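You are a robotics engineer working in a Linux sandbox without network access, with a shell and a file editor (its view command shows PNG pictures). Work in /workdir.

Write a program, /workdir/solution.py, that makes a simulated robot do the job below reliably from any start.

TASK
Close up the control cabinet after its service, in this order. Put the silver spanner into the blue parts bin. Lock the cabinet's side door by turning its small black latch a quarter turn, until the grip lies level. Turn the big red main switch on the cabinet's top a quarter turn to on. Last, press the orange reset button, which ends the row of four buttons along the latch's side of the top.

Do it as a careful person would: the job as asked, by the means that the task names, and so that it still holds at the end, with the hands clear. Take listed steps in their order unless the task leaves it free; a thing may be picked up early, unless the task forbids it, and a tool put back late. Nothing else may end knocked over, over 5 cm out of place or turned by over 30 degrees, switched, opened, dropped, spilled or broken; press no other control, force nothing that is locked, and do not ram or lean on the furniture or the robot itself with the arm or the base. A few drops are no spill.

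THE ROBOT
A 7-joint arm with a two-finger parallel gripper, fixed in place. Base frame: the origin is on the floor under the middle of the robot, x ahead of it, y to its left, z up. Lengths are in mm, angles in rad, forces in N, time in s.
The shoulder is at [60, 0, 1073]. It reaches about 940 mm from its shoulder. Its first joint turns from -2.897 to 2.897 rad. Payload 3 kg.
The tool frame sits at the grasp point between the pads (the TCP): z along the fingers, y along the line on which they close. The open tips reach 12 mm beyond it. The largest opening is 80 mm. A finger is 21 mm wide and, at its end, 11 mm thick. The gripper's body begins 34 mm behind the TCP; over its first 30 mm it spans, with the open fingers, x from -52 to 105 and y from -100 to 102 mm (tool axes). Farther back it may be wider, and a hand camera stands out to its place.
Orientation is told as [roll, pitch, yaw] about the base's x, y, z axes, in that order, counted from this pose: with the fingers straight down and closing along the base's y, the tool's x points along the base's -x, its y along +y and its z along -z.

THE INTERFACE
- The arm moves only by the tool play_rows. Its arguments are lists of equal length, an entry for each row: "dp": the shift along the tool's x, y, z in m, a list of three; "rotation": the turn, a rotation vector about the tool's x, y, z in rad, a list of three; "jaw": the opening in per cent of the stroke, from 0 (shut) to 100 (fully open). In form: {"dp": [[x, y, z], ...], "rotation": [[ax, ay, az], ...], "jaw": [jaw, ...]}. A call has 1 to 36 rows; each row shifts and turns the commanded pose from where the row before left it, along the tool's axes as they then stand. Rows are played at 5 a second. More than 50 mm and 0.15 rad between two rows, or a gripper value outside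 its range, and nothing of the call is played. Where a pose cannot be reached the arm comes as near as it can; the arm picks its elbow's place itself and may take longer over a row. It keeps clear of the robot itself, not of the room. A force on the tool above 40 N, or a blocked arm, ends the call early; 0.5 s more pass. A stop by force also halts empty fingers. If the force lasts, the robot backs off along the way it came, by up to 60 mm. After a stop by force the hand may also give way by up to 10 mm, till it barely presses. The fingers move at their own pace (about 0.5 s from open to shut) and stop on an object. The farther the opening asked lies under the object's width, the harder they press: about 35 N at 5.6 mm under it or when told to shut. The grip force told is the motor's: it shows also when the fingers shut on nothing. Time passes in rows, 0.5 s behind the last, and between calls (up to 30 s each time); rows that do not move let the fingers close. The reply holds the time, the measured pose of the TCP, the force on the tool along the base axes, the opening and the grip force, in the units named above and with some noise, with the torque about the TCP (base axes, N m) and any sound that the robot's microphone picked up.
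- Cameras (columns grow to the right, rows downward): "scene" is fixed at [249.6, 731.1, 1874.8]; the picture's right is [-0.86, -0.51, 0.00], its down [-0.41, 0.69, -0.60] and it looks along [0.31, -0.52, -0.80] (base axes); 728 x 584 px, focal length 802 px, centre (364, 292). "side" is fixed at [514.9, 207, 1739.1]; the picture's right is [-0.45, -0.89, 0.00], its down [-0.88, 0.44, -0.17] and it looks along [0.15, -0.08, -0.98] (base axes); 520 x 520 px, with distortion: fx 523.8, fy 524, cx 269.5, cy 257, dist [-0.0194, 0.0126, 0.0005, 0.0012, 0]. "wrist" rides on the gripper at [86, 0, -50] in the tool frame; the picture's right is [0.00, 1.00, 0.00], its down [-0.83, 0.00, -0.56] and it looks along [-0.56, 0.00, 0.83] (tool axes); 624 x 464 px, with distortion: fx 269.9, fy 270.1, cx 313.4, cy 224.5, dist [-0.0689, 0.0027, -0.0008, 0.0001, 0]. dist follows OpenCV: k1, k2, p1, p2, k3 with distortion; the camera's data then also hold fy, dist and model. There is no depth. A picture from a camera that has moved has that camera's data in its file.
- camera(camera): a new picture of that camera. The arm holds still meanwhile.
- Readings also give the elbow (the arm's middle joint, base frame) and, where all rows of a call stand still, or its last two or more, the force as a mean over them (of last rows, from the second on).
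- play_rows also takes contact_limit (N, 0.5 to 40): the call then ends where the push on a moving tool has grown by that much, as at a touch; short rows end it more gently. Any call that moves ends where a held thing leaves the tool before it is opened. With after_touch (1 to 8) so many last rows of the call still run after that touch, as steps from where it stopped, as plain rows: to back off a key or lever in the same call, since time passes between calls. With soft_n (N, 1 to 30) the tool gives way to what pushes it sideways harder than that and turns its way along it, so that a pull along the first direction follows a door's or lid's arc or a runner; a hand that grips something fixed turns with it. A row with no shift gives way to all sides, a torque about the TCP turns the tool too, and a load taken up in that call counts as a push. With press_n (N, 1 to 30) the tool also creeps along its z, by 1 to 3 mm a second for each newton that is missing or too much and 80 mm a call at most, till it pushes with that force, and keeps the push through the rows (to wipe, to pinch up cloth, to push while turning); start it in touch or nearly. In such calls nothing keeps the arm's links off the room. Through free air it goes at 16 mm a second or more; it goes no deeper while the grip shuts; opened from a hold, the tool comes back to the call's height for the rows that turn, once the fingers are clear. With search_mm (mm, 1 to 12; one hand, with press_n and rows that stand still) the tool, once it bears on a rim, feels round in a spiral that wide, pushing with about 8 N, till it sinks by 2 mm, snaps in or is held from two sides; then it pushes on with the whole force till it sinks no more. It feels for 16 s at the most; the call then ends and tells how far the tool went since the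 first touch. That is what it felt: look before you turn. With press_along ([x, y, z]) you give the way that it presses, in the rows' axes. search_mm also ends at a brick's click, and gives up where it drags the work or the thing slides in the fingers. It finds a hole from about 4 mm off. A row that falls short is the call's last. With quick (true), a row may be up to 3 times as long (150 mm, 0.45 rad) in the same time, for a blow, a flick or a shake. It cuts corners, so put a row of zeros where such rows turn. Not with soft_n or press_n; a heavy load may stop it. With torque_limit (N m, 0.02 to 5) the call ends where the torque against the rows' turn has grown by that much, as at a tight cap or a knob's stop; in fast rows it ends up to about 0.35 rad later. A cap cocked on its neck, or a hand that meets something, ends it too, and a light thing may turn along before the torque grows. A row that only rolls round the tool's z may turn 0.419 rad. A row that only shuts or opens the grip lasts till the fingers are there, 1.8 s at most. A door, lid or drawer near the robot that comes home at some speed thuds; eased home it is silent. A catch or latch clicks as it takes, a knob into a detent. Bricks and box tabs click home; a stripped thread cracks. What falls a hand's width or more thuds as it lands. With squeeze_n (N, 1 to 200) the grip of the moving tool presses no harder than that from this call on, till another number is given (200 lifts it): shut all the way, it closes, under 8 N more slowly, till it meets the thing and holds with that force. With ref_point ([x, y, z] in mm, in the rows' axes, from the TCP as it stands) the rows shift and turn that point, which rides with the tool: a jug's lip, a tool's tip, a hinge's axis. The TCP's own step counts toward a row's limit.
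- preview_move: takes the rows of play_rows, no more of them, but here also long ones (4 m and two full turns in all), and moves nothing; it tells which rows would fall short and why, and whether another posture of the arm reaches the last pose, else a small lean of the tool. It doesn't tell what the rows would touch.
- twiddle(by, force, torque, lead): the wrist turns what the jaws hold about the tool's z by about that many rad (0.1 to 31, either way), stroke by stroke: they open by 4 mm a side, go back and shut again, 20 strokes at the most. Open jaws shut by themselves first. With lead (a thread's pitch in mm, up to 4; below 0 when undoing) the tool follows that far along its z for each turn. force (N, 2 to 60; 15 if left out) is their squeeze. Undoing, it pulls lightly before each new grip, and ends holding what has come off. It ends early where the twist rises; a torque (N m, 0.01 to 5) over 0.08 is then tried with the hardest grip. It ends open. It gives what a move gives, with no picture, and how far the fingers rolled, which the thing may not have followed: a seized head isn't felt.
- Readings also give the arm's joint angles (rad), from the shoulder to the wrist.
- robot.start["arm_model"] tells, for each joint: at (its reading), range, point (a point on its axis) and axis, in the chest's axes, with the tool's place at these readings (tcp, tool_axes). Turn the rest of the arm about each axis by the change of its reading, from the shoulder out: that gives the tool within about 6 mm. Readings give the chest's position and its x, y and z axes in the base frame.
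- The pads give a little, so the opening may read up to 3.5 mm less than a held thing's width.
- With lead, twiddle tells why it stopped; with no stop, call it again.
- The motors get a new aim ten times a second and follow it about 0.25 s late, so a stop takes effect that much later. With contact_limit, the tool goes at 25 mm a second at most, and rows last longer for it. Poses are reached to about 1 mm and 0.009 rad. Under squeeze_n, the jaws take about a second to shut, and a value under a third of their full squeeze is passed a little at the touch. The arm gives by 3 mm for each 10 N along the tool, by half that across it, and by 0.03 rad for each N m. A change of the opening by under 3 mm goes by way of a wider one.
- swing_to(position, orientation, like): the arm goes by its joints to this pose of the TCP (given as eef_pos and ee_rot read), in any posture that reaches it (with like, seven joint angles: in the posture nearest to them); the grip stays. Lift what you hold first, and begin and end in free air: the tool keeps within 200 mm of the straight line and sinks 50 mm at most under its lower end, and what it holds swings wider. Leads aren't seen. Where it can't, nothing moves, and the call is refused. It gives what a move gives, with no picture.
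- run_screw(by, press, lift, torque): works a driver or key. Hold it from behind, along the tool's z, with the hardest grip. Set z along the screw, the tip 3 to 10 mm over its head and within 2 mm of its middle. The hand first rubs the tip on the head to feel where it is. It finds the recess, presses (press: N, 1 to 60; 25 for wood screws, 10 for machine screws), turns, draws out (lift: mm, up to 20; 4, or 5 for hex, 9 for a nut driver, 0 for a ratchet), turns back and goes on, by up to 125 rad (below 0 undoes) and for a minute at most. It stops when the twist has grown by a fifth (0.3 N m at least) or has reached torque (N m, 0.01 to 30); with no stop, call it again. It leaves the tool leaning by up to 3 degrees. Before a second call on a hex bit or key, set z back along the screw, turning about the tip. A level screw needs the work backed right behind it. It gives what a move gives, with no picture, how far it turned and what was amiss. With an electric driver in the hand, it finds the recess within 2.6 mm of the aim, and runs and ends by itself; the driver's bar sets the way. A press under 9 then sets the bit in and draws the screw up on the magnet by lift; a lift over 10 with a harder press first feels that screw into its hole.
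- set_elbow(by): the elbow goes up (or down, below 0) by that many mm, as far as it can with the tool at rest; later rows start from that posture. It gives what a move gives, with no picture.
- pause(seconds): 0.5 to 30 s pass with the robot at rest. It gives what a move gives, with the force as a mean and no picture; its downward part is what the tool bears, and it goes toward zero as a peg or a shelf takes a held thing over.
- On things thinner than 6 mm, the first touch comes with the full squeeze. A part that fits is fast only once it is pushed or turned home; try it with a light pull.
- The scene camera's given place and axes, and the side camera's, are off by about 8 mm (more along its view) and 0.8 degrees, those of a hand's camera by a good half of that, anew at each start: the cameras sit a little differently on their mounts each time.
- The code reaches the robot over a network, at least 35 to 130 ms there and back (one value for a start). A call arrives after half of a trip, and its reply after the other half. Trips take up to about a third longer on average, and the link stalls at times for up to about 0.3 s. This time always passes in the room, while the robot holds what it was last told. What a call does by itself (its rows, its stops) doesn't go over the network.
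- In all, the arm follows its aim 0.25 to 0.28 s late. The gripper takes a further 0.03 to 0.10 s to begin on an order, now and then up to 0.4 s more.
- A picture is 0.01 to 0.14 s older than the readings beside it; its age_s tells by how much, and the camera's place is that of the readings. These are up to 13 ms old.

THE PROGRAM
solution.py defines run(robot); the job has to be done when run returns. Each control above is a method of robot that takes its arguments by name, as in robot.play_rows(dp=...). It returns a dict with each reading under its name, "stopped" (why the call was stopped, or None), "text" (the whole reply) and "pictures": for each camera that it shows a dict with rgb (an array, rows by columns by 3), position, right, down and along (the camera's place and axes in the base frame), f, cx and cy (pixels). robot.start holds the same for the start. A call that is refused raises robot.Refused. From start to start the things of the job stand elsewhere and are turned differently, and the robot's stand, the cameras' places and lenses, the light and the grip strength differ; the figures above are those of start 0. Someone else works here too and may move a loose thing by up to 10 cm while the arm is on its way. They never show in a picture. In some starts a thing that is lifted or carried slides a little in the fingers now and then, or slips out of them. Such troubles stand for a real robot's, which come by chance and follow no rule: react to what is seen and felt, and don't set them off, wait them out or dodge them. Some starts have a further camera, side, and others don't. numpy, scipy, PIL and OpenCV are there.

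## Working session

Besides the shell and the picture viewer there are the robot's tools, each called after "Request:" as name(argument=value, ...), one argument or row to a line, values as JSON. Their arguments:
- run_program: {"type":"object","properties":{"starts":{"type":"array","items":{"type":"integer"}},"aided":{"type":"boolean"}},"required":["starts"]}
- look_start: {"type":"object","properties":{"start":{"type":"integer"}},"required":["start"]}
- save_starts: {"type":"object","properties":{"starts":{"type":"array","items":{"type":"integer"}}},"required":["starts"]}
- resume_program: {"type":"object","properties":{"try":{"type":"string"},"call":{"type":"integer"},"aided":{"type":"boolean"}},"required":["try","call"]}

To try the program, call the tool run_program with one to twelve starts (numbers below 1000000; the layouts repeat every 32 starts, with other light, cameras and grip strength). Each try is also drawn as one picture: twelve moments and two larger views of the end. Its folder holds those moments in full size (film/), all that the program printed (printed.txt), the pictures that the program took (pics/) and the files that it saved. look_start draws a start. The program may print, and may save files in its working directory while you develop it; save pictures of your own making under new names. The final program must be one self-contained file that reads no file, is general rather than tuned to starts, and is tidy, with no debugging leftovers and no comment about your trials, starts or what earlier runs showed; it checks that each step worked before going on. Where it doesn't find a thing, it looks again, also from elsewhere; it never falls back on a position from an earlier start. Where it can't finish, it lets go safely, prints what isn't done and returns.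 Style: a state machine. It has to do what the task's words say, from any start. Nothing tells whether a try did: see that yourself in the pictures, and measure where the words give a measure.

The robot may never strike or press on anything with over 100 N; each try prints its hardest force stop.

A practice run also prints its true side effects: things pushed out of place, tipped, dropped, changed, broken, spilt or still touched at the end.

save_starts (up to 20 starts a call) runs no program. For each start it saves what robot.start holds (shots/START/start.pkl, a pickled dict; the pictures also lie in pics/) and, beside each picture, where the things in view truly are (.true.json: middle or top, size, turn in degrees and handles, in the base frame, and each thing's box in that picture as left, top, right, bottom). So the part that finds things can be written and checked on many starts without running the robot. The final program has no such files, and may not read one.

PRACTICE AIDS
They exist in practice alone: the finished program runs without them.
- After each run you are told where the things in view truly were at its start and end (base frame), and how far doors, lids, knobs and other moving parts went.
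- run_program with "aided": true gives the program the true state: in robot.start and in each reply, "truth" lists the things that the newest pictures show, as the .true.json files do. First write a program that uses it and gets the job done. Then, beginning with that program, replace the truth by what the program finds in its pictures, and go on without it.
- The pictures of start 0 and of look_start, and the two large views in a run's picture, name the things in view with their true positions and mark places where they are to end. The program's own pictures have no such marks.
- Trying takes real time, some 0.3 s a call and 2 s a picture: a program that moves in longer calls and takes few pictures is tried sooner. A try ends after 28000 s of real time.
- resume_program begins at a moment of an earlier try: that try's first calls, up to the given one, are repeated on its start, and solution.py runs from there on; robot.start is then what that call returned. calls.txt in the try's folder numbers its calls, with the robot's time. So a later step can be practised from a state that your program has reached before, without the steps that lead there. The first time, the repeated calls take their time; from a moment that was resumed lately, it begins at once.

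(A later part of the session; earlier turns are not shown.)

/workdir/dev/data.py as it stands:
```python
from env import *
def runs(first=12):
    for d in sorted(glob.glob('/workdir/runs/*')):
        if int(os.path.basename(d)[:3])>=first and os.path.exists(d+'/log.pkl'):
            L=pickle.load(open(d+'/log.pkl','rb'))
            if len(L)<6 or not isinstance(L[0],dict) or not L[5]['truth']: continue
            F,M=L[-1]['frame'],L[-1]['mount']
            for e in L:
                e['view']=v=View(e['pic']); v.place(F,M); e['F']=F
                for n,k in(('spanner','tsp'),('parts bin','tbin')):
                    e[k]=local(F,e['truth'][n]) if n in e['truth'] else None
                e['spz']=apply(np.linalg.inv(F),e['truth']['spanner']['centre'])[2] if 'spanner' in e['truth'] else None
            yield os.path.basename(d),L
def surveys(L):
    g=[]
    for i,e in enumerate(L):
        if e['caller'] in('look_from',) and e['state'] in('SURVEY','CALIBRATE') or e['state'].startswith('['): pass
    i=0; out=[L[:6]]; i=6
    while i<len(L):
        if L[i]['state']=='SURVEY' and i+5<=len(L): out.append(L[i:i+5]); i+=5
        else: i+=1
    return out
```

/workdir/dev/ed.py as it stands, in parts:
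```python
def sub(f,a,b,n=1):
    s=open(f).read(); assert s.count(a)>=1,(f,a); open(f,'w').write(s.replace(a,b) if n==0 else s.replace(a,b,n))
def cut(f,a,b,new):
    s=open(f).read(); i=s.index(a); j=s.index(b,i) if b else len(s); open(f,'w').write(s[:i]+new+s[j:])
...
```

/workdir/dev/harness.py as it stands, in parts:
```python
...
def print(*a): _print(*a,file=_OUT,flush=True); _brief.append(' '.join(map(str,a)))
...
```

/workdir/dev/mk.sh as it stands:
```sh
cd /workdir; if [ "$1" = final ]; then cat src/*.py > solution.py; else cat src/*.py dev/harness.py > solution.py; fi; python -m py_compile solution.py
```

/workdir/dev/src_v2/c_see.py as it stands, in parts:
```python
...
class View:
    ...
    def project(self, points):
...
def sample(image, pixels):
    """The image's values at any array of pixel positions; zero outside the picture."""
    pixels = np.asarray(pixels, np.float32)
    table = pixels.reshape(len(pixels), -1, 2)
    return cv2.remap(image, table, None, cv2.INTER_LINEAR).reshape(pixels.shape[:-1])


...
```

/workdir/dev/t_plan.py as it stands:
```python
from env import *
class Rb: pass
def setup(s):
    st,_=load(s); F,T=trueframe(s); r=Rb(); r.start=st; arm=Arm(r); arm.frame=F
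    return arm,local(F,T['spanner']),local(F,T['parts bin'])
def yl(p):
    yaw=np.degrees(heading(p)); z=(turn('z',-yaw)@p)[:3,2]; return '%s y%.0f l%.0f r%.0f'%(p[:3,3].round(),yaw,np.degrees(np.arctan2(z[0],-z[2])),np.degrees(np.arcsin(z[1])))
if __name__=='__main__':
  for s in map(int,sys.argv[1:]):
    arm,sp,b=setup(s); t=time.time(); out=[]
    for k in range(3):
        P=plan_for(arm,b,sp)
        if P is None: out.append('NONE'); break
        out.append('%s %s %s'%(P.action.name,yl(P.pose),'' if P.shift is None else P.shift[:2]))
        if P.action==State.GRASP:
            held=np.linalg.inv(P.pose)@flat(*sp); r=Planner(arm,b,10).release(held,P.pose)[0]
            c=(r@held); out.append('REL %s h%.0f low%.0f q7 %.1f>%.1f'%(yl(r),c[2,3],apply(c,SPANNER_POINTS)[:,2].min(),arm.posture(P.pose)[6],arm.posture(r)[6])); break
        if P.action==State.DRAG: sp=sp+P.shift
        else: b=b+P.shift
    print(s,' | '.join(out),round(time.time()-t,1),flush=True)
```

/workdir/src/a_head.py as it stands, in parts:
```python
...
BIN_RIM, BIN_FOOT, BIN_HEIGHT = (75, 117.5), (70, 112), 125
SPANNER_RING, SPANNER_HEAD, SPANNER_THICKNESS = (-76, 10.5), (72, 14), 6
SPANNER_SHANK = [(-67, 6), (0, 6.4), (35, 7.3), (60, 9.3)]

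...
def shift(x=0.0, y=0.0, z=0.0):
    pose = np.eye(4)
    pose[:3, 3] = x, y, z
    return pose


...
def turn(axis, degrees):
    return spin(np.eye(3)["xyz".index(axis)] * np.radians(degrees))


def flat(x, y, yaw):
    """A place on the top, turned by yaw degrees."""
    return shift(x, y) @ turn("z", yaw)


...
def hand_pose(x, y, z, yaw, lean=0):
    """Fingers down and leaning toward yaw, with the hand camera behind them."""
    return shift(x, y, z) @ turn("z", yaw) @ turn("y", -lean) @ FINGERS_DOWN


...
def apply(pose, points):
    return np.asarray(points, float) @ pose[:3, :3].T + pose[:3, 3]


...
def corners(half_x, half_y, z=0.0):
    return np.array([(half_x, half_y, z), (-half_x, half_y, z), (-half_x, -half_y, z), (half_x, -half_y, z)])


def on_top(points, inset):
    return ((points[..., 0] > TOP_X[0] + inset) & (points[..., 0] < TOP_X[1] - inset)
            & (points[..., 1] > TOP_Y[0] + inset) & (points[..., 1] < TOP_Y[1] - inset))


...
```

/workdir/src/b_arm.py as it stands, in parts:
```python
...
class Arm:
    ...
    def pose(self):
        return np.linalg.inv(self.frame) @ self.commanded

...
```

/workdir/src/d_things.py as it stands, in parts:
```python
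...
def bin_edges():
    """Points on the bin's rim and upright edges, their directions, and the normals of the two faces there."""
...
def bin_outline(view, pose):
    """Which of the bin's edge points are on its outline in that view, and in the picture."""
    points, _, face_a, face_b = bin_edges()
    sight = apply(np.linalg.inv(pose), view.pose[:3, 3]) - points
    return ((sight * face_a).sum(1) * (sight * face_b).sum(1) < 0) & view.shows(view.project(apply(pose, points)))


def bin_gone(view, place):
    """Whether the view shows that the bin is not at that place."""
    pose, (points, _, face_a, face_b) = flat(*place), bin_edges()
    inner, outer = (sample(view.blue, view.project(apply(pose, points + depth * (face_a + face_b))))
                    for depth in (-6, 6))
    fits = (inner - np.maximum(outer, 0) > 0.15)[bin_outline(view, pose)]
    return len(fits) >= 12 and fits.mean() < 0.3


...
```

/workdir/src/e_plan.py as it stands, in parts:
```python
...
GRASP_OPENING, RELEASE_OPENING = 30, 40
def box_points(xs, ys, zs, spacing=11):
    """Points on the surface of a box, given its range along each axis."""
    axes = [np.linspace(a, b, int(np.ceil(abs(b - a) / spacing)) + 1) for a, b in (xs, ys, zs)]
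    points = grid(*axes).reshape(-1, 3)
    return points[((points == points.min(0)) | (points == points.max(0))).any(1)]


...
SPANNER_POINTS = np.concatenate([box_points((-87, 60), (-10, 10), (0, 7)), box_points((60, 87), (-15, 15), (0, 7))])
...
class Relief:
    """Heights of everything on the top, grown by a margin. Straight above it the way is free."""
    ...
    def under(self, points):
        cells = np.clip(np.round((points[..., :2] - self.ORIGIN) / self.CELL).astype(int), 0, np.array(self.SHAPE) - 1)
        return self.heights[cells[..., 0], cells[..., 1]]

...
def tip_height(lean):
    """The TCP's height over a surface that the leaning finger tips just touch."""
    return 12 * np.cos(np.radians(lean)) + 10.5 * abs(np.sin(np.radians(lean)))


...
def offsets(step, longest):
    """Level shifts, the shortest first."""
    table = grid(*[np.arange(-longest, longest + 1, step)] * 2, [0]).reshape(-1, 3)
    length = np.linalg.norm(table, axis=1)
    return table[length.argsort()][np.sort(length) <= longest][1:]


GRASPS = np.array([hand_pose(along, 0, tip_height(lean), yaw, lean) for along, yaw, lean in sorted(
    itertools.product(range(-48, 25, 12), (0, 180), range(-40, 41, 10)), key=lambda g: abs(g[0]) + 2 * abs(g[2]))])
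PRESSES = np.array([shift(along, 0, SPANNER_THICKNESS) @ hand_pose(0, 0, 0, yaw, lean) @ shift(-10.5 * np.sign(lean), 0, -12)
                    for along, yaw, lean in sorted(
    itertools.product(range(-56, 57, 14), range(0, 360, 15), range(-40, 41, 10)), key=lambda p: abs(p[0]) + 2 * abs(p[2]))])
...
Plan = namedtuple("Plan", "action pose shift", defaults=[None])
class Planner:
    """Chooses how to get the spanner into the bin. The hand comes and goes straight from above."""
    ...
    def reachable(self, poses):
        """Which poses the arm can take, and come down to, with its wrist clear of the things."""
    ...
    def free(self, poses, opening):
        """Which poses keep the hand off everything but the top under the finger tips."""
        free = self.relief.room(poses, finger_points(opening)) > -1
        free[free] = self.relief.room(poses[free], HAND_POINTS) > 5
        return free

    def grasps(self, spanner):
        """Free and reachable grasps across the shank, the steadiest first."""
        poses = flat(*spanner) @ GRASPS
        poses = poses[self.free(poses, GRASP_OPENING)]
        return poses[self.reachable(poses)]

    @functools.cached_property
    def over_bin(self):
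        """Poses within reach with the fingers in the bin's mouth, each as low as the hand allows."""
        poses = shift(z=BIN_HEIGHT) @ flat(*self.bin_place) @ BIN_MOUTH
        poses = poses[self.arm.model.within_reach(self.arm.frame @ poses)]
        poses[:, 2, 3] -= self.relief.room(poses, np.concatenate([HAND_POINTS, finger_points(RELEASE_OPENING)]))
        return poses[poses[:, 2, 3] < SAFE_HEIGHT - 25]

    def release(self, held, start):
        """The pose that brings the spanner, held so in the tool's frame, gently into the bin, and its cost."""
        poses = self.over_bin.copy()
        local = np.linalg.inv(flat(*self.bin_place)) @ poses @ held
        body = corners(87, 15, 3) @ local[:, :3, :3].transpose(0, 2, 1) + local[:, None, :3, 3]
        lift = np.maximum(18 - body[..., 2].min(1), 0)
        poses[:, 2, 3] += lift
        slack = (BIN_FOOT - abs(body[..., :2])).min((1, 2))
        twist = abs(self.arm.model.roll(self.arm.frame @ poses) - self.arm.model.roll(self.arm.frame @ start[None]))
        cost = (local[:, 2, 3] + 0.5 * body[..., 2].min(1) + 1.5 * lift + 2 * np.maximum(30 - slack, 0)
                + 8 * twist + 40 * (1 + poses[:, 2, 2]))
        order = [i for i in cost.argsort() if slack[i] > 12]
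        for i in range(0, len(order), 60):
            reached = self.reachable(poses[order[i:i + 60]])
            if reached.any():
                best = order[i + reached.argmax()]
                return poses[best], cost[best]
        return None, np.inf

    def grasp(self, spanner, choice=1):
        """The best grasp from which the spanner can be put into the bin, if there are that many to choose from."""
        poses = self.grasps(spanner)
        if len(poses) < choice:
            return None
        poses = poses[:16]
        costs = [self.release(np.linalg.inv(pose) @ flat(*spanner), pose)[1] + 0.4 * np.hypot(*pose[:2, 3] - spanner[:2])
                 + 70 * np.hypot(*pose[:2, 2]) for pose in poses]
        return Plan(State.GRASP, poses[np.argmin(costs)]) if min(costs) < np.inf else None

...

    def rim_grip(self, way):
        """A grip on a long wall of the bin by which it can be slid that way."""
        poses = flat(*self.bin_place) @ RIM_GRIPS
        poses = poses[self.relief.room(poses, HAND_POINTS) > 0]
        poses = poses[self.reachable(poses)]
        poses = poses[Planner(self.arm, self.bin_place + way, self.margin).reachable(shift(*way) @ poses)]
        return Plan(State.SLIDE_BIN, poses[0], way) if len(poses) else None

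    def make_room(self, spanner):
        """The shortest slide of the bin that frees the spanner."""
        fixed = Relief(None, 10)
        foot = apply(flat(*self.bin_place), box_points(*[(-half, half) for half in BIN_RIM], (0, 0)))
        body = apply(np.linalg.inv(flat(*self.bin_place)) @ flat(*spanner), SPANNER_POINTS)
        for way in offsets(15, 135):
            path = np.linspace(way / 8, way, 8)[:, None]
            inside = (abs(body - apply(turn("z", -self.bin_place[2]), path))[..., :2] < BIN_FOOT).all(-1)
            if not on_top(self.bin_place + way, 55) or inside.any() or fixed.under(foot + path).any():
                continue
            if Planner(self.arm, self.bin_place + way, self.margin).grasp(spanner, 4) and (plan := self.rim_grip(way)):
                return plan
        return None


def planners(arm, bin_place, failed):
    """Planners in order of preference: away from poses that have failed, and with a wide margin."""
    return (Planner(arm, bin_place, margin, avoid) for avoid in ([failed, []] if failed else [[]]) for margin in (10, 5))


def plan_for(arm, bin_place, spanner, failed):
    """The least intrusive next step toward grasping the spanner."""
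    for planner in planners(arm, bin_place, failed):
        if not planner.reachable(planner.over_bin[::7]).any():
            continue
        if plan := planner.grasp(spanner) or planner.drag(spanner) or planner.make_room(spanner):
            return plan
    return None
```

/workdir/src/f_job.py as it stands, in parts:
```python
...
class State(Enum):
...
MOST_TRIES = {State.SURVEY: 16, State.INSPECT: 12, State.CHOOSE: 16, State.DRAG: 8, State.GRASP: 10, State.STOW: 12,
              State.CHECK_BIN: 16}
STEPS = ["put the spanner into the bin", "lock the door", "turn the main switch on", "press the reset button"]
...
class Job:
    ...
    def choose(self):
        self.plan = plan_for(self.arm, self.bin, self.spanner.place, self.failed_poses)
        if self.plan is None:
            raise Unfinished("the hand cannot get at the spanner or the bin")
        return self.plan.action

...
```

```bash
cd /workdir; cp -r src dev/src_v3; cat dev/ed.py dev/env.py; cat > /tmp/e1.py <<'EOF'
import sys; sys.path.insert(0,'dev')
from ed import *
cut(P,'GRASPS = np.array([hand_pose(along','PRESSES = ','''def grasp_table(places, most_lean):
    """Grasps across the shank in the spanner's frame, those nearest to upright at its balance point first."""
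    choices = itertools.product(places, (0, 180), range(-most_lean, most_lean + 1, 10))
    return np.array([hand_pose(along, 0, tip_height(lean), yaw, lean) for along, yaw, lean
                     in sorted(choices, key=lambda choice: abs(choice[0] - SPANNER_BALANCE) + abs(choice[2]))])


# Which grasps will do, and how far inside the top's borders the spanner has to lie for them.
Standard = namedtuple("Standard", "grasps inset")
STEADY = Standard(grasp_table((-3, 3, 9), 20), 70)
MAKESHIFT = Standard(grasp_table(range(-45, 28, 12), 40), -20)

''')
sub(A,'SPANNER_SHANK = [','SPANNER_BALANCE = 3\nSPANNER_SHANK = [')
sub(P,'''    def grasps(self, spanner):
        """Free and reachable grasps across the shank, the steadiest first."""
        poses = flat(*spanner) @ GRASPS
        poses = poses[self.free(poses, GRASP_OPENING)]
        return poses[self.reachable(poses)]

''','')
cut(P,'    def grasp(self, spanner, choice=1):','    def rim_grip','''    def grasp(self, spanner, standard, choice=1):
        """The best grasp from which the spanner can be put into the bin, if there are that many to choose from."""
        poses = flat(*spanner) @ standard.grasps
        poses = poses[self.free(poses, GRASP_OPENING)]
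        poses = poses[self.reachable(poses)][:16]
        if len(poses) < choice or not on_top(spanner, standard.inset):
            return None
        balance = apply(flat(*spanner), (SPANNER_BALANCE, 0, 0))
        costs = [self.release(np.linalg.inv(pose) @ flat(*spanner), pose)[1]
                 + 2 * np.hypot(*(pose[:3, 3] - balance)[:2]) + 100 * np.hypot(*pose[:2, 2]) for pose in poses]
        return Plan(State.GRASP, poses[np.argmin(costs)]) if min(costs) < np.inf else None

    def drag(self, spanner, standard):
        """The shortest slide of the spanner, under the shut finger tips, to where it can be grasped."""
        presses = flat(*spanner) @ PRESSES
        presses = presses[self.free(presses, 0)]
        presses = presses[self.reachable(presses)][:80]
        tight, body = Relief(self.bin_place, 3), apply(flat(*spanner), SPANNER_POINTS)
        touching, roomy = tight.under(body) > 0, Planner(self.arm, self.bin_place, 2 * self.margin - 5)
        for way in offsets(10, 150) if len(presses) else []:
            path, goal = np.linspace(way / 8, way, 8), spanner + way
            if not on_top(goal, max(standard.inset + 20, 40)) or tight.under(body[~touching] + path[:, None]).any():
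                continue
            if roomy.free(flat(*goal) @ standard.grasps, GRASP_OPENING).sum() < 4:
                continue
            poses = presses[on_top(presses[:, :3, 3] + way, 10)]
            for part in path:
                poses = poses[self.free(shift(*part) @ poses, 0)]
            poses = poses[self.reachable(shift(*way) @ poses)]
            if len(poses) and roomy.grasp(goal, standard, 4):
                return Plan(State.DRAG, poses[0], way)
        return None

''')
sub(P,'''            if Planner(self.arm, self.bin_place + way, self.margin).grasp(spanner, 4) and (plan := self.rim_grip(way)):
''','''            after = Planner(self.arm, self.bin_place + way, self.margin)
            if after.grasp(spanner, MAKESHIFT, 4) and (plan := self.rim_grip(way)):
''')
cut(P,'def plan_for(','    return None\n\n\n' if False else 'XXXX','') if False else None
s=open(P).read(); i=s.index('def plan_for(')
open(P,'w').write(s[:i]+'''def plan_for(arm, bin_place, spanner, failed, standards):
    """The least intrusive next step toward grasping the spanner, by the first standard that can be met."""
    for planner in planners(arm, bin_place, failed):
        if planner.reachable(planner.over_bin[::7]).any():
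            for standard in standards:
                if plan := planner.grasp(spanner, standard) or planner.drag(spanner, standard):
                    return plan
            if plan := planner.make_room(spanner):
                return plan
    return None


''')
sub(J,'''        self.plan = plan_for(self.arm, self.bin, self.spanner.place, self.failed_poses)
''','''        standards = [STEADY, MAKESHIFT] if self.tries[State.DRAG] < 4 else [MAKESHIFT]
        self.plan = plan_for(self.arm, self.bin, self.spanner.place, self.failed_poses, standards)
''')
EOF
python /tmp/e1.py; sed -i 's/P=plan_for(arm,b,sp)/P=plan_for(arm,b,sp,[],[STEADY,MAKESHIFT])/' dev/t_plan.py; sed -i "s/    print(s,' | '.join(out)/    print(s,sp0.round(),b0.round(),' | '.join(out)/; s/arm,sp,b=setup(s); t=time.time()/arm,sp,b=setup(s); sp0,b0=sp,b; t=time.time()/" dev/t_plan.py; sh dev/mk.sh final; grep -n "GRASPS" src/*.py; cd dev; export OMP_NUM_THREADS=1; (timeout 560 python t_plan.py $(seq 0 15) > /tmp/p0.txt 2>&1 &  timeout 560 python t_plan.py $(seq 16 31) > /tmp/p1.txt 2>&1; wait); cat /tmp/p0.txt /tmp/p1.txt
```

```text
def sub(f,a,b,n=1):
    s=open(f).read(); assert s.count(a)>=1,(f,a); open(f,'w').write(s.replace(a,b) if n==0 else s.replace(a,b,n))
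def cut(f,a,b,new):
    s=open(f).read(); i=s.index(a); j=s.index(b,i) if b else len(s); open(f,'w').write(s[:i]+new+s[j:])
A,B,C,D,P,J=['/workdir/src/'+x+'.py' for x in('a_head','b_arm','c_see','d_things','e_plan','f_job')]
import sys,pickle,glob,time,os; sys.path.insert(0,'/workdir/dev')
from truth import load,frame,starts
from mont import mont
import numpy as np
np.set_printoptions(suppress=True,linewidth=200,precision=2)
exec(compile(''.join(open(f).read() for f in sorted(glob.glob('/workdir/src/*.py'))),'sol','exec'))
def trueframe(s):
    st,T=load(s%32); o,a,_=frame(T); return shift(*o,730)@turn('z',np.round(np.degrees(a)/45)*45),T
def local(F,t):
    p=apply(np.linalg.inv(F),t['centre']); return np.array([p[0],p[1],t['yaw']-np.degrees(np.arctan2(F[1,0],F[0,0]))])
def survey(path):
    st,log=pickle.load(open(path+'/log.pkl','rb')); s=int(path.split('start')[1])
    V=[View('wrist',p) for p,_,_ in log]
    return s,V
0 [ 56. 221. 162.] [ 57. 356. -90.] DRAG [ 69. 217.  18.] y87 l0 r0 [-10 -60] | GRASP [ 43. 162.  12.] y162 l0 r0  | REL [ 37. 340. 126.] y-166 l-40 r0 h119 low63 q7 -1.9>-1.9 2.8
1 [ -61.  230. -179.] [  -6.  436. -177.] DRAG [-61. 230.  18.] y46 l0 r0 [ 30 -40] | GRASP [-34. 190.  12.] y-179 l0 r0  | REL [-22. 435. 139.] y96 l20 r-18 h127 low96 q7 -2.5>-0.9 3.6
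2 [-33. 203. 210.] [ -1. 391.  77.] GRASP [-36. 201.  12.] y-150 l0 r0  | REL [-20. 396. 123.] y-179 l-40 r0 h116 low60 q7 -2.8>-1.7 1.9
3 [ -17.  199. -142.] [-32. 402.  66.] GRASP [-19. 198.  12.] y38 l0 r0  | REL [-38. 388. 139.] y165 l-34 r-17 h128 low78 q7 -0.0>-1.7 1.2
4 [ 48. 196.   0.] [  5. 371.   6.] DRAG [ 48. 202.  21.] y90 l20 r0 [-90 -10] | GRASP [-87. 186.  16.] y180 l-30 r0  | REL [ -9. 349. 149.] y101 l30 r-18 h104 low28 q7 -1.4>-0.6 3.4
5 [-44. 196.   0.] [-33. 371. -54.] DRAG [-30. 196.  18.] y120 l0 r0 [ 30 -30] | GRASP [-11. 166.  15.] y180 l20 r0  | REL [-56. 335. 136.] y-130 l-40 r0 h126 low51 q7 -2.2>-2.4 1.4
6 [  3. 165.   0.] [ 40. 351.  38.] DRAG [  3. 165.  18.] y30 l0 r0 [-20 -20] | GRASP [-20. 145.  12.] y-0 l0 r0  | REL [ 40. 325. 144.] y-60 l-44 r17 h134 low71 q7 1.1>1.6 2.3
7 [ 30. 221.  -9.] [-21. 374.  79.] DRAG [ 30. 221.  18.] y81 l0 r0 [-20 -50] | GRASP [ 13. 170.  12.] y171 l0 r0  | REL [-21. 374. 111.] y-177 l-20 r-0 h98 low69 q7 -2.2>-2.0 3.8
8 [ 26. 196.   0.] [ -23.  371. -126.] DRAG [-24. 202.  20.] y45 l10 r0 [-60 -50] | GRASP [-31. 146.  12.] y180 l0 r0  | REL [-32. 358. 150.] y137 l-20 r-36 h140 low110 q7 -2.5>-1.2 1.8
9 [  3. 162.   0.] [ 30. 268. -89.] SLIDE_BIN [  1. 195. 113.] y1 l0 r0 [ 0 90] | GRASP [  6. 162.  12.] y180 l0 r0  | REL [ 30. 358. 117.] y-165 l-30 r-0 h105 low61 q7 -2.5>-2.3 4.2
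10 [ -1. 180.  36.] [ 57. 356. -90.] GRASP [  2. 182.  15.] y-144 l-20 r-0  | REL [ 57. 356. 123.] y-180 l-40 r0 h108 low78 q7 -3.0>-1.8 0.8
11 [ 35. 192.  -5.] [ 43. 388. -98.] GRASP [ 38. 192.  12.] y175 l0 r0  | REL [ 43. 388. 123.] y-174 l-40 r-0 h112 low56 q7 -2.4>-1.9 1.4
12 [  3. 153.   0.] [ 43. 327. 136.] DRAG [-39. 153.  18.] y45 l0 r0 [-70  20] | GRASP [-112.  173.   14.] y180 l-10 r0  | REL [ 71. 356. 126.] y60 l40 r0 h83 low16 q7 -1.9>-0.2 3.2
13 [ 21. 192. 197.] [-15. 405.  -1.] DRAG [ 21. 192.  18.] y62 l0 r0 [  0 -30] | GRASP [ 18. 161.  12.] y-163 l0 r0  | REL [-15. 405. 134.] y89 l20 r-0 h122 low92 q7 -2.8>-0.8 3.9
14 [  4. 132.   0.] [ 61. 304. -12.] DRAG [-47. 138.  20.] y45 l10 r0 [-70  40] | GRASP [-87. 172.  16.] y-180 l-40 r0  | REL [ 52. 265. 119.] y78 l20 r0 h93 low18 q7 -1.2>-0.4 2.9
15 [ 48. 185.  51.] [  3. 386. -90.] GRASP [ 50. 187.  12.] y51 l0 r0  | REL [-17. 386. 123.] y-180 l-40 r0 h116 low60 q7 -0.2>-1.7 1.1
16 [-45. 186.  83.] [ -7. 443.  10.] GRASP [-45. 189.  12.] y83 l0 r0  | REL [-23. 440. 148.] y89 l24 r-17 h136 low99 q7 -0.8>-0.7 1.5
17 [-31. 196.  -0.] [-17. 401.  19.] DRAG [-31. 196.  18.] y75 l0 r0 [  0 -50] | GRASP [-28. 146.  12.] y-0 l0 r0  | REL [-26. 377. 126.] y-71 l-40 r-0 h119 low63 q7 0.6>1.6 3.7
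18 [  3. 159.   0.] [ 26. 368.  50.] GRASP [  6. 159.  15.] y180 l-20 r0  | REL [ 31. 343. 149.] y129 l20 r-35 h141 low87 q7 -1.8>-1.1 0.4
19 [  3. 136.   0.] [ 57. 302. 189.] DRAG [-53. 136.  18.] y75 l0 r0 [-40  10] | GRASP [-34. 146.  15.] y-180 l-20 r0  | REL [ 60. 282. 111.] y99 l10 r-0 h100 low56 q7 -1.8>-0.9 5.0
20 [  2. 139.   0.] [ 33. 337. 180.] DRAG [-54. 148.  20.] y90 l10 r0 [-30  30] | GRASP [-73. 169.  15.] y-180 l-20 r0  | REL [ 17. 377. 127.] y104 l30 r-0 h83 low16 q7 -2.0>-1.2 3.7
21 [-10. 173.  33.] [-52. 438.  12.] GRASP [ -7. 175.  14.] y33 l-10 r-0  | REL [-52. 438. 130.] y90 l14 r-17 h117 low79 q7 -0.0>-0.6 2.1
22 [  3. 148.   0.] [-45. 388. -26.] DRAG [  7. 155.  20.] y60 l10 r0 [40  0] | GRASP [ 46. 148.  14.] y-0 l10 r0  | REL [-54. 370. 117.] y-130 l-30 r0 h108 low52 q7 0.7>-3.1 3.3
23 [-34. 177. 136.] [-16. 406. 182.] GRASP [-36. 179.  12.] y136 l0 r0  | REL [-32. 405. 139.] y95 l20 r-18 h127 low96 q7 -1.4>-0.5 1.7
24 [-66. 217.  17.] [  13.  380. -109.] DRAG [-66. 217.  18.] y32 l0 r0 [ 30 -20] | GRASP [-33. 198.  12.] y-163 l0 r0  | REL [  3. 350. 156.] y169 l-30 r-35 h146 low105 q7 -2.3>-1.4 1.9
25 [ 34. 195.   0.] [ 33. 356. -90.] DRAG [ 34. 195.  18.] y75 l0 r0 [  0 -40] | GRASP [ 37. 155.  12.] y-180 l0 r0  | REL [ 33. 356. 123.] y-166 l-40 r0 h112 low56 q7 -2.1>-1.8 3.7
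26 [ 70. 211. 149.] [ 16. 369. -95.] DRAG [ 70. 211.  18.] y74 l0 r0 [-80 -40] | GRASP [-13. 173.  12.] y149 l0 r0  | REL [ 14. 353. 138.] y170 l-30 r-18 h129 low83 q7 -1.6>-1.5 2.8
27 [  3. 181.  12.] [ -52.  381. -179.] SLIDE_BIN [-122.  295.  113.] y91 l20 r0 [ 0 30] | GRASP [ -0. 180.  15.] y-168 l-20 r-0  | REL [-67. 351. 142.] y98 l40 r-18 h132 low56 q7 -2.6>-1.2 4.2
28 [  3. 146.   0.] [-15. 336. 172.] DRAG [-25. 146.  18.] y75 l0 r0 [-90  20] | GRASP [-120.  166.   16.] y-180 l-40 r0  | REL [-20. 296. 135.] y82 l30 r0 h99 low17 q7 -2.1>-1.1 2.8
29 [-21. 239.  -9.] [-28. 416.  15.] DRAG [-20. 245.  21.] y81 l20 r0 [  0 -70] | GRASP [-18. 169.  12.] y171 l0 r0  | REL [-54. 388. 153.] y112 l20 r-36 h145 low112 q7 -2.3>-1.0 1.5
30 [ 36. 196.   0.] [  25.  347. -113.] DRAG [ 22. 196.  18.] y60 l0 r0 [-30 -50] | GRASP [  3. 146.  12.] y180 l0 r0  | REL [ 25. 347. 117.] y171 l-30 r0 h108 low64 q7 -2.5>-1.9 2.9
31 [  30.  177. -176.] [ -21.  371. -129.] DRAG [-26. 173.  18.] y34 l0 r0 [-50 -10] | GRASP [-35. 166.  15.] y-176 l-20 r-0  | REL [-31. 359. 149.] y130 l20 r-35 h131 low80 q7 -2.5>-1.9 3.2
```

```bash
cd /workdir; cat > /tmp/e2.py <<'EOF'
import sys; sys.path.insert(0,'dev')
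from ed import *
sub(P,'def make_room(self, spanner):','def make_room(self, spanner, standard):')
sub(P,'after.grasp(spanner, MAKESHIFT, 4)','after.grasp(spanner, standard, 4)')
sub(P,'''        for way in offsets(15, 135):
            path = np.linspace(way / 8, way, 8)[:, None]''','''        for way in offsets(15, 135) if on_top(spanner, standard.inset) else []:
            path = np.linspace(way / 8, way, 8)[:, None]''')
sub(P,'''            after = Planner(self.arm, self.bin_place + way, self.margin)
''','''            after = Planner(self.arm, self.bin_place + way, 2 * self.margin - 5)
''')
cut(P,'''            for standard in standards:
                if plan''','''    return None''','''            for standard, step in itertools.product(standards, (planner.grasp, planner.drag, planner.make_room)):
                if plan := step(spanner, standard):
                    return plan
''')
EOF
python /tmp/e2.py; cd dev; export OMP_NUM_THREADS=1; (timeout 560 python t_plan.py 4 9 12 14 > /tmp/p0.txt 2>&1 &  timeout 560 python t_plan.py 20 27 28 > /tmp/p1.txt 2>&1; wait); cat /tmp/p0.txt /tmp/p1.txt
```

```text
4 [ 48. 196.   0.] [  5. 371.   6.] SLIDE_BIN [-58. 279. 113.] y96 l20 r-0 [-60  60] | GRASP [ 51. 196.  15.] y180 l-20 r0  | REL [-65. 370. 126.] y96 l40 r-0 h122 low46 q7 -1.8>-0.8 2.1
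9 [  3. 162.   0.] [ 30. 268. -89.] SLIDE_BIN [  1. 195. 113.] y1 l0 r0 [ 0 90] | GRASP [  6. 162.  12.] y180 l0 r0  | REL [ 30. 358. 117.] y-165 l-30 r-0 h105 low61 q7 -2.5>-2.3 3.9
12 [  3. 153.   0.] [ 43. 327. 136.] SLIDE_BIN [ 36. 216. 113.] y-134 l0 r0 [-60  60] | GRASP [ 12. 153.  12.] y180 l0 r0  | REL [-17. 387. 117.] y-148 l-30 r0 h102 low58 q7 -2.3>-2.4 2.8
14 [  4. 132.   0.] [ 61. 304. -12.] DRAG [-47. 138.  20.] y45 l10 r0 [-70  40] | GRASP [-87. 172.  16.] y-180 l-40 r0  | REL [ 52. 265. 119.] y78 l20 r0 h93 low18 q7 -1.2>-0.4 3.1
20 [  2. 139.   0.] [ 33. 337. 180.] DRAG [-54. 148.  20.] y90 l10 r0 [-30  30] | SLIDE_BIN [-39. 307. 113.] y90 l0 r0 [45  0] | GRASP [-25. 169.  15.] y-180 l-20 r0  | REL [ 62. 317. 127.] y90 l20 r-0 h117 low61 q7 -2.1>-1.0 4.5
27 [  3. 181.  12.] [ -52.  381. -179.] SLIDE_BIN [-122.  295.  113.] y91 l20 r0 [ 0 30] | GRASP [ -0. 180.  15.] y-168 l-20 r-0  | REL [-67. 351. 142.] y98 l40 r-18 h132 low56 q7 -2.6>-1.2 4.2
28 [  3. 146.   0.] [-15. 336. 172.] SLIDE_BIN [-94. 286. 113.] y82 l0 r0 [-30  60] | GRASP [  6. 146.  14.] y-180 l-10 r0  | REL [-61. 398. 139.] y85 l20 r-18 h129 low83 q7 -2.7>-0.8 2.4
```

```bash
cd /workdir; cat > /tmp/e3.py <<'EOF'
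import sys; sys.path.insert(0,'dev')
from ed import *
sub(P,'''    def grasp(self, spanner, standard, choice=1):''','''    def suits(self, spanner, standard):
        """Whether the spanner would lie well there, with room for several grasps."""
        return (on_top(spanner, max(standard.inset + 20, 40))
                and self.free(flat(*spanner) @ standard.grasps, GRASP_OPENING).sum() >= 4)

    def grasp(self, spanner, standard, choice=1):''')
sub(P,'''            if not on_top(goal, max(standard.inset + 20, 40)) or tight.under(body[~touching] + path[:, None]).any():
                continue
            if roomy.free(flat(*goal) @ standard.grasps, GRASP_OPENING).sum() < 4:
                continue
''','''            if tight.under(body[~touching] + path[:, None]).any() or not roomy.suits(goal, standard):
                continue
''')
sub(P,'for way in offsets(10, 150) if len(presses) else []:','for way in offsets(10, 150)[1:] if len(presses) else []:')
sub(P,"[np.sort(length) <= longest][1:]","[np.sort(length) <= longest]")
cut(P,'    def make_room(','def planners(','''    def make_room(self, spanner, standard):
        """The shortest slide of the bin that frees the spanner, or the nearest good place for it."""
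        alone = Planner(self.arm, None, 2 * self.margin - 5)
        goal = next((spanner + way for way in offsets(10, 150) if alone.suits(spanner + way, standard)), None)
        foot = apply(flat(*self.bin_place), box_points(*[(-half, half) for half in BIN_RIM], (0, 0)))
        body = apply(np.linalg.inv(flat(*self.bin_place)) @ flat(*spanner), SPANNER_POINTS)
        for way in offsets(15, 135)[1:] if goal is not None else []:
            path = np.linspace(way / 8, way, 8)[:, None]
            inside = (abs(body - apply(turn("z", -self.bin_place[2]), path))[..., :2] < BIN_FOOT).all(-1)
            if not on_top(self.bin_place + way, 55) or inside.any() or alone.relief.under(foot + path[1:]).any():
                continue
            after = Planner(self.arm, self.bin_place + way, alone.margin)
            if after.grasp(goal, standard, 4) and (plan := self.rim_grip(way)):
                return plan
        return None


''')
sub(J,"if self.tries[State.DRAG] < 4 else","if self.tries[State.DRAG] + self.tries[State.SLIDE_BIN] < 4 else")
sub(J,"State.CHECK_BIN: 16}","State.SLIDE_BIN: 6, State.CHECK_BIN: 16}")
EOF
python /tmp/e3.py; cd dev; export OMP_NUM_THREADS=1; (timeout 560 python t_plan.py 4 9 12 14 > /tmp/p0.txt 2>&1 &  timeout 560 python t_plan.py 20 27 28 > /tmp/p1.txt 2>&1; wait); cat /tmp/p0.txt /tmp/p1.txt
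```

```text
4 [ 48. 196.   0.] [  5. 371.   6.] SLIDE_BIN [-58. 279. 113.] y96 l20 r-0 [-60  60] | GRASP [ 51. 196.  15.] y180 l-20 r0  | REL [-65. 370. 126.] y96 l40 r-0 h122 low46 q7 -1.8>-0.8 2.2
9 [  3. 162.   0.] [ 30. 268. -89.] SLIDE_BIN [  1. 195. 113.] y1 l0 r0 [ 0 90] | GRASP [  6. 162.  12.] y180 l0 r0  | REL [ 30. 358. 117.] y-165 l-30 r-0 h105 low61 q7 -2.5>-2.3 4.1
12 [  3. 153.   0.] [ 43. 327. 136.] SLIDE_BIN [ 53. 234. 113.] y-134 l0 r0 [-90  30] | GRASP [  6. 153.  12.] y180 l0 r0  | REL [-47. 357. 111.] y-134 l-20 r-0 h98 low69 q7 -2.3>-2.8 4.0
14 [  4. 132.   0.] [ 61. 304. -12.] DRAG [-47. 138.  20.] y45 l10 r0 [-70  40] | GRASP [-87. 172.  16.] y-180 l-40 r0  | REL [ 52. 265. 119.] y78 l20 r0 h93 low18 q7 -1.2>-0.4 5.3
20 [  2. 139.   0.] [ 33. 337. 180.] DRAG [-54. 148.  20.] y90 l10 r0 [-30  30] | SLIDE_BIN [-39. 307. 113.] y90 l0 r0 [45  0] | GRASP [-25. 169.  15.] y-180 l-20 r0  | REL [ 62. 317. 127.] y90 l20 r-0 h117 low61 q7 -2.1>-1.0 4.4
27 [  3. 181.  12.] [ -52.  381. -179.] SLIDE_BIN [-122.  295.  113.] y91 l20 r0 [ 0 30] | GRASP [ -0. 180.  15.] y-168 l-20 r-0  | REL [-67. 351. 142.] y98 l40 r-18 h132 low56 q7 -2.6>-1.2 5.0
28 [  3. 146.   0.] [-15. 336. 172.] SLIDE_BIN [-94. 286. 113.] y82 l0 r0 [-45  60] | GRASP [  6. 146.  14.] y-180 l-10 r0  | REL [-78. 378. 130.] y68 l20 r-0 h120 low76 q7 -2.7>-0.6 2.7
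```

```bash
cd /workdir/dev; cat > b1.py <<'EOF'
from data import *
rng=np.random.default_rng(0)
points, tangents, face_a, face_b = bin_edges()
def stat(view,place):
    pose=flat(*place)
    inner, outer = (sample(view.blue, view.project(apply(pose, points + depth * (face_a + face_b)))) for depth in (-6, 6))
    o=bin_outline(view,pose); f=(inner-np.maximum(outer,0)>0.15)[o]
    return len(f), f.mean() if len(f) else 1
rows=[]
for name,L in runs(16):
    for i,e in enumerate(L):
        if e['caller']=='unmoved' and e['bin'] is not None and e['tbin'] is not None:
            err=np.hypot(*(e['bin']-e['tbin'])[:2]); n,m=stat(e['view'],e['bin'])
            alt=[stat(e['view'],e['bin']+[30*np.cos(a),30*np.sin(a),0]) for a in np.arange(0,6.2,np.pi/4)]
            rows.append((name,i,e['state'],e['pose'][2,3],err,n,m,alt))
pickle.dump(rows,open('/tmp/b1.pkl','wb'))
for st in('GRASP','DRAG','STOW','SLIDE_BIN','RETURN_BIN'):
  for lo,hi in((0,40),(40,140),(140,400)):
    R=[r for r in rows if r[2]==st and lo<r[3]<=hi and r[4]<8]
    if not R: continue
    m=np.array([r[6] for r in R if r[5]>=12]); a=np.array([x for r in R for x in r[7]])
    print(st,lo,hi,len(R),'n',np.percentile([r[5] for r in R],[10,50,90]),'true m',np.percentile(m,[0,5,25,50]) if len(m) else None,'det30 at .3/.5/.6/.7',[round(float(((a[:,0]>=12)&(a[:,1]<t)).mean()),2) for t in(.3,.5,.6,.7)])
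print([(r[0],r[1],r[2],round(r[3]),round(r[4]),r[5],round(float(r[6]),2)) for r in rows if r[4]>=8 or (r[5]>=12 and r[6]<.7)])
EOF
OMP_NUM_THREADS=1 python b1.py
```

```text
GRASP 0 40 42 n [0. 0. 2.] true m None det30 at .3/.5/.6/.7 [0.0, 0.0, 0.0, 0.0]
GRASP 40 140 46 n [0. 0. 9.] true m None det30 at .3/.5/.6/.7 [0.01, 0.01, 0.01, 0.01]
GRASP 140 400 47 n [ 2.6 13.  46.8] true m [0.33 0.72 0.88 0.94] det30 at .3/.5/.6/.7 [0.35, 0.45, 0.49, 0.52]
DRAG 40 140 25 n [0.  0.  4.6] true m [0.92 0.92 0.92 0.92] det30 at .3/.5/.6/.7 [0.0, 0.0, 0.0, 0.0]
DRAG 140 400 26 n [ 4.5 21.5 43. ] true m [0.72 0.78 0.9  0.98] det30 at .3/.5/.6/.7 [0.61, 0.75, 0.79, 0.81]
STOW 140 400 22 n [29.2 37.  51.5] true m [0.43 0.53 0.65 0.76] det30 at .3/.5/.6/.7 [0.74, 0.88, 0.93, 0.95]
SLIDE_BIN 140 400 6 n [25.5 34.  41.5] true m [0.74 0.76 0.83 0.94] det30 at .3/.5/.6/.7 [0.73, 0.77, 0.81, 0.83]
RETURN_BIN 140 400 6 n [25.5 34.5 41.5] true m [0.74 0.76 0.84 0.95] det30 at .3/.5/.6/.7 [0.75, 0.77, 0.81, 0.88]
[('016_start3', 17, 'STOW', 227, 1, 32, 0.53), ('018_start19', 21, 'STOW', 252, 0, 35, 0.57), ('018_start5', 12, 'STOW', 247, 1, 41, 0.59), ('018_start7', 12, 'STOW', 218, 1, 33, 0.64), ('024_start20', 42, 'STOW', 270, 1, 37, 0.43), ('024_start26', 39, 'STOW', 267, 1, 33, 0.61), ('024_start29', 7, 'DRAG', 87, 32, 5, 0.0), ('024_start29', 9, 'GRASP', 215, 32, 23, 0.35), ('024_start29', 10, 'GRASP', 76, 32, 4, 0.5), ('024_start29', 11, 'GRASP', 17, 32, 0, 1.0), ('024_start29', 18, 'GRASP', 215, 2, 18, 0.33)]
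```

```bash
cd /workdir/dev; sed -i 's/return len(fits) >= 12 and fits.mean() < 0.3/return len(fits) >= 12 and fits.mean() < 0.45/' ../src/d_things.py; cat > t2.py <<'EOF'
from t_plan import *
for s in (14,20):
    arm,spanner,b=setup(s); self=Planner(arm,b,10); standard=STEADY
    alone = Planner(self.arm, None, 2 * self.margin - 5)
    goal = next((spanner + way for way in offsets(10, 150) if alone.suits(spanner + way, standard)), None)
    print(s,spanner,goal,b,apply(np.linalg.inv(arm.frame),arm.model.shoulder))
    foot = apply(flat(*self.bin_place), box_points(*[(-half, half) for half in BIN_RIM], (0, 0)))
    body = apply(np.linalg.inv(flat(*self.bin_place)) @ flat(*spanner), SPANNER_POINTS)
    M={}
    for way in offsets(15, 180)[1:]:
        path = np.linspace(way / 8, way, 8)[:, None]
        inside = (abs(body - apply(turn("z", -self.bin_place[2]), path))[..., :2] < BIN_FOOT).all(-1)
        after = Planner(self.arm, self.bin_place + way, alone.margin)
        c='t' if not on_top(self.bin_place + way, 55) else 'i' if inside.any() else 'f' if alone.relief.under(foot + path[1:]).any() else 's' if not after.suits(goal,standard) else 'g' if not after.grasp(goal,standard,4) else 'r' if not self.rim_grip(way) else '#'
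        M[tuple(way[:2])]=c
    for y in range(180,-31,-15): print('%4d'%y,''.join(M.get((x,y),' ') for x in range(-180,181,15)))
EOF
OMP_NUM_THREADS=1 python t2.py
```

```text
14 [  3.54 132.23   0.  ] [  3.54 152.23   0.  ] [ 60.81 304.06 -12.  ] [-373.99 -471.57  342.8 ]
 180             f            
 165         ffffffttt        
 150       ffffffffttttt      
 135      ffffffffftttttt     
 120     ffffffffffttttttt    
 105    tfffffffffftttttttt   
  90   ttffffffffffttttttttt  
  75   ttffffffffffttttttttt  
  60  tttssfffffffftttttttttt 
  45  tttsssssffffftttttttttt 
  30  tttsssssssssstttttttttt 
  15  tttsssssssssstttttttttt 
   0 ttttssssssss sttttttttttt
 -15  tttsssssssssstttttttttt 
 -30  tttsssssssssstttttttttt 
20 [  2.12 139.3    0.  ] [  2.12 149.3    0.  ] [ 33.23 337.29 180.  ] [-524.46 -271.46  343.  ]
 180             t            
 165         ttttttttt        
 150       ffffffffffttt      
 135      ffffffffffftttt     
 120     tfffffffffffttttt    
 105    ttffffffffffftttttt   
  90   tttfffffffffffttttttt  
  75   tttfffffffffffttttttt  
  60  ttttffffffffffftttttttt 
  45  ttttffffffffffftttttttt 
  30  ttttffffffffffftttttttt 
  15  ttttffffffffffftttttttt 
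   0 tttttsssssss sssttttttttt
 -15  ttttssssssssssstttttttt 
 -30  ttttssssssssssstttttttt 
```

```bash
cd /workdir/dev; cat > v1.py <<'EOF'
from data import *
ims=[]
for name,L in runs(18):
    if name in('022_start14','024_start20','018_start19','018_start10'):
        for i in (4,5):
            v=L[i]['view']; im=v.rgb.copy()
            for z in (0,95):
                p=v.project(apply(shift(120,520),corners(45,45,z))); cv2.polylines(im,[p.astype(np.int32)],True,(255,0,0))
            ims.append(im)
im=np.vstack([np.hstack(ims[i:i+2]) for i in range(0,8,2)])
cv2.imwrite('v.jpg',cv2.resize(im,None,fx=.8,fy=.8)[...,::-1])
EOF
OMP_NUM_THREADS=1 python v1.py
```

```text
Traceback (most recent call last):
  File "/workdir/dev/v1.py", line 10, in <module>
    im=np.vstack([np.hstack(ims[i:i+2]) for i in range(0,8,2)])
                  ~~~~~~~~~^^^^^^^^^^^^
ValueError: all the input array dimensions except for the concatenation axis must match exactly, but along dimension 0, the array at index 0 has size 464 and the array at index 1 has size 584
```

View /workdir/dev/v.jpg

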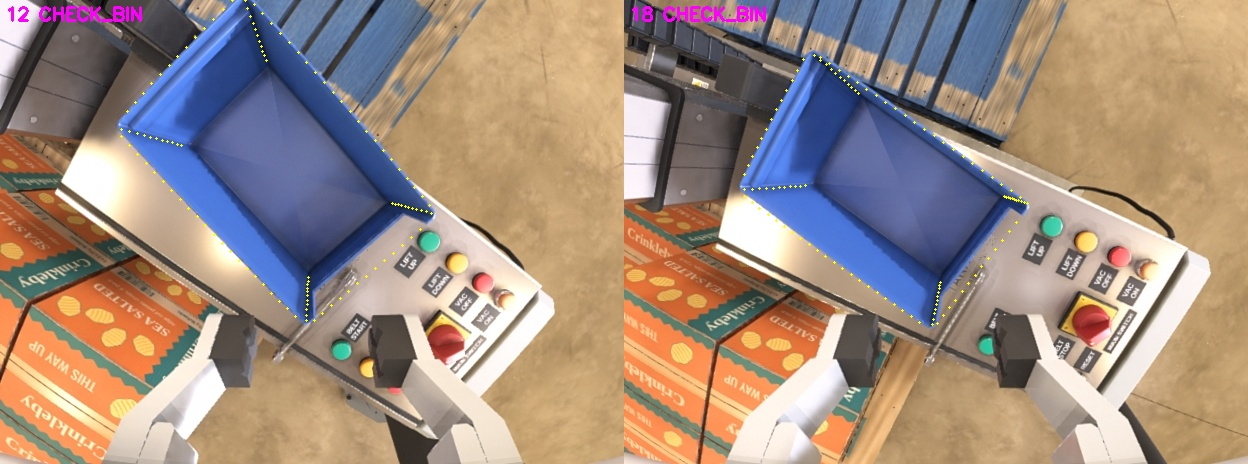

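```bash
cd /workdir/dev; sed -i "s/'024_start20'/'018_start46'/" v1.py; sed -i 's/ims.append(im)/ims.append(cv2.resize(im,(624,464)))/' v1.py; OMP_NUM_THREADS=1 python v1.py
```

```text
(no output)
```

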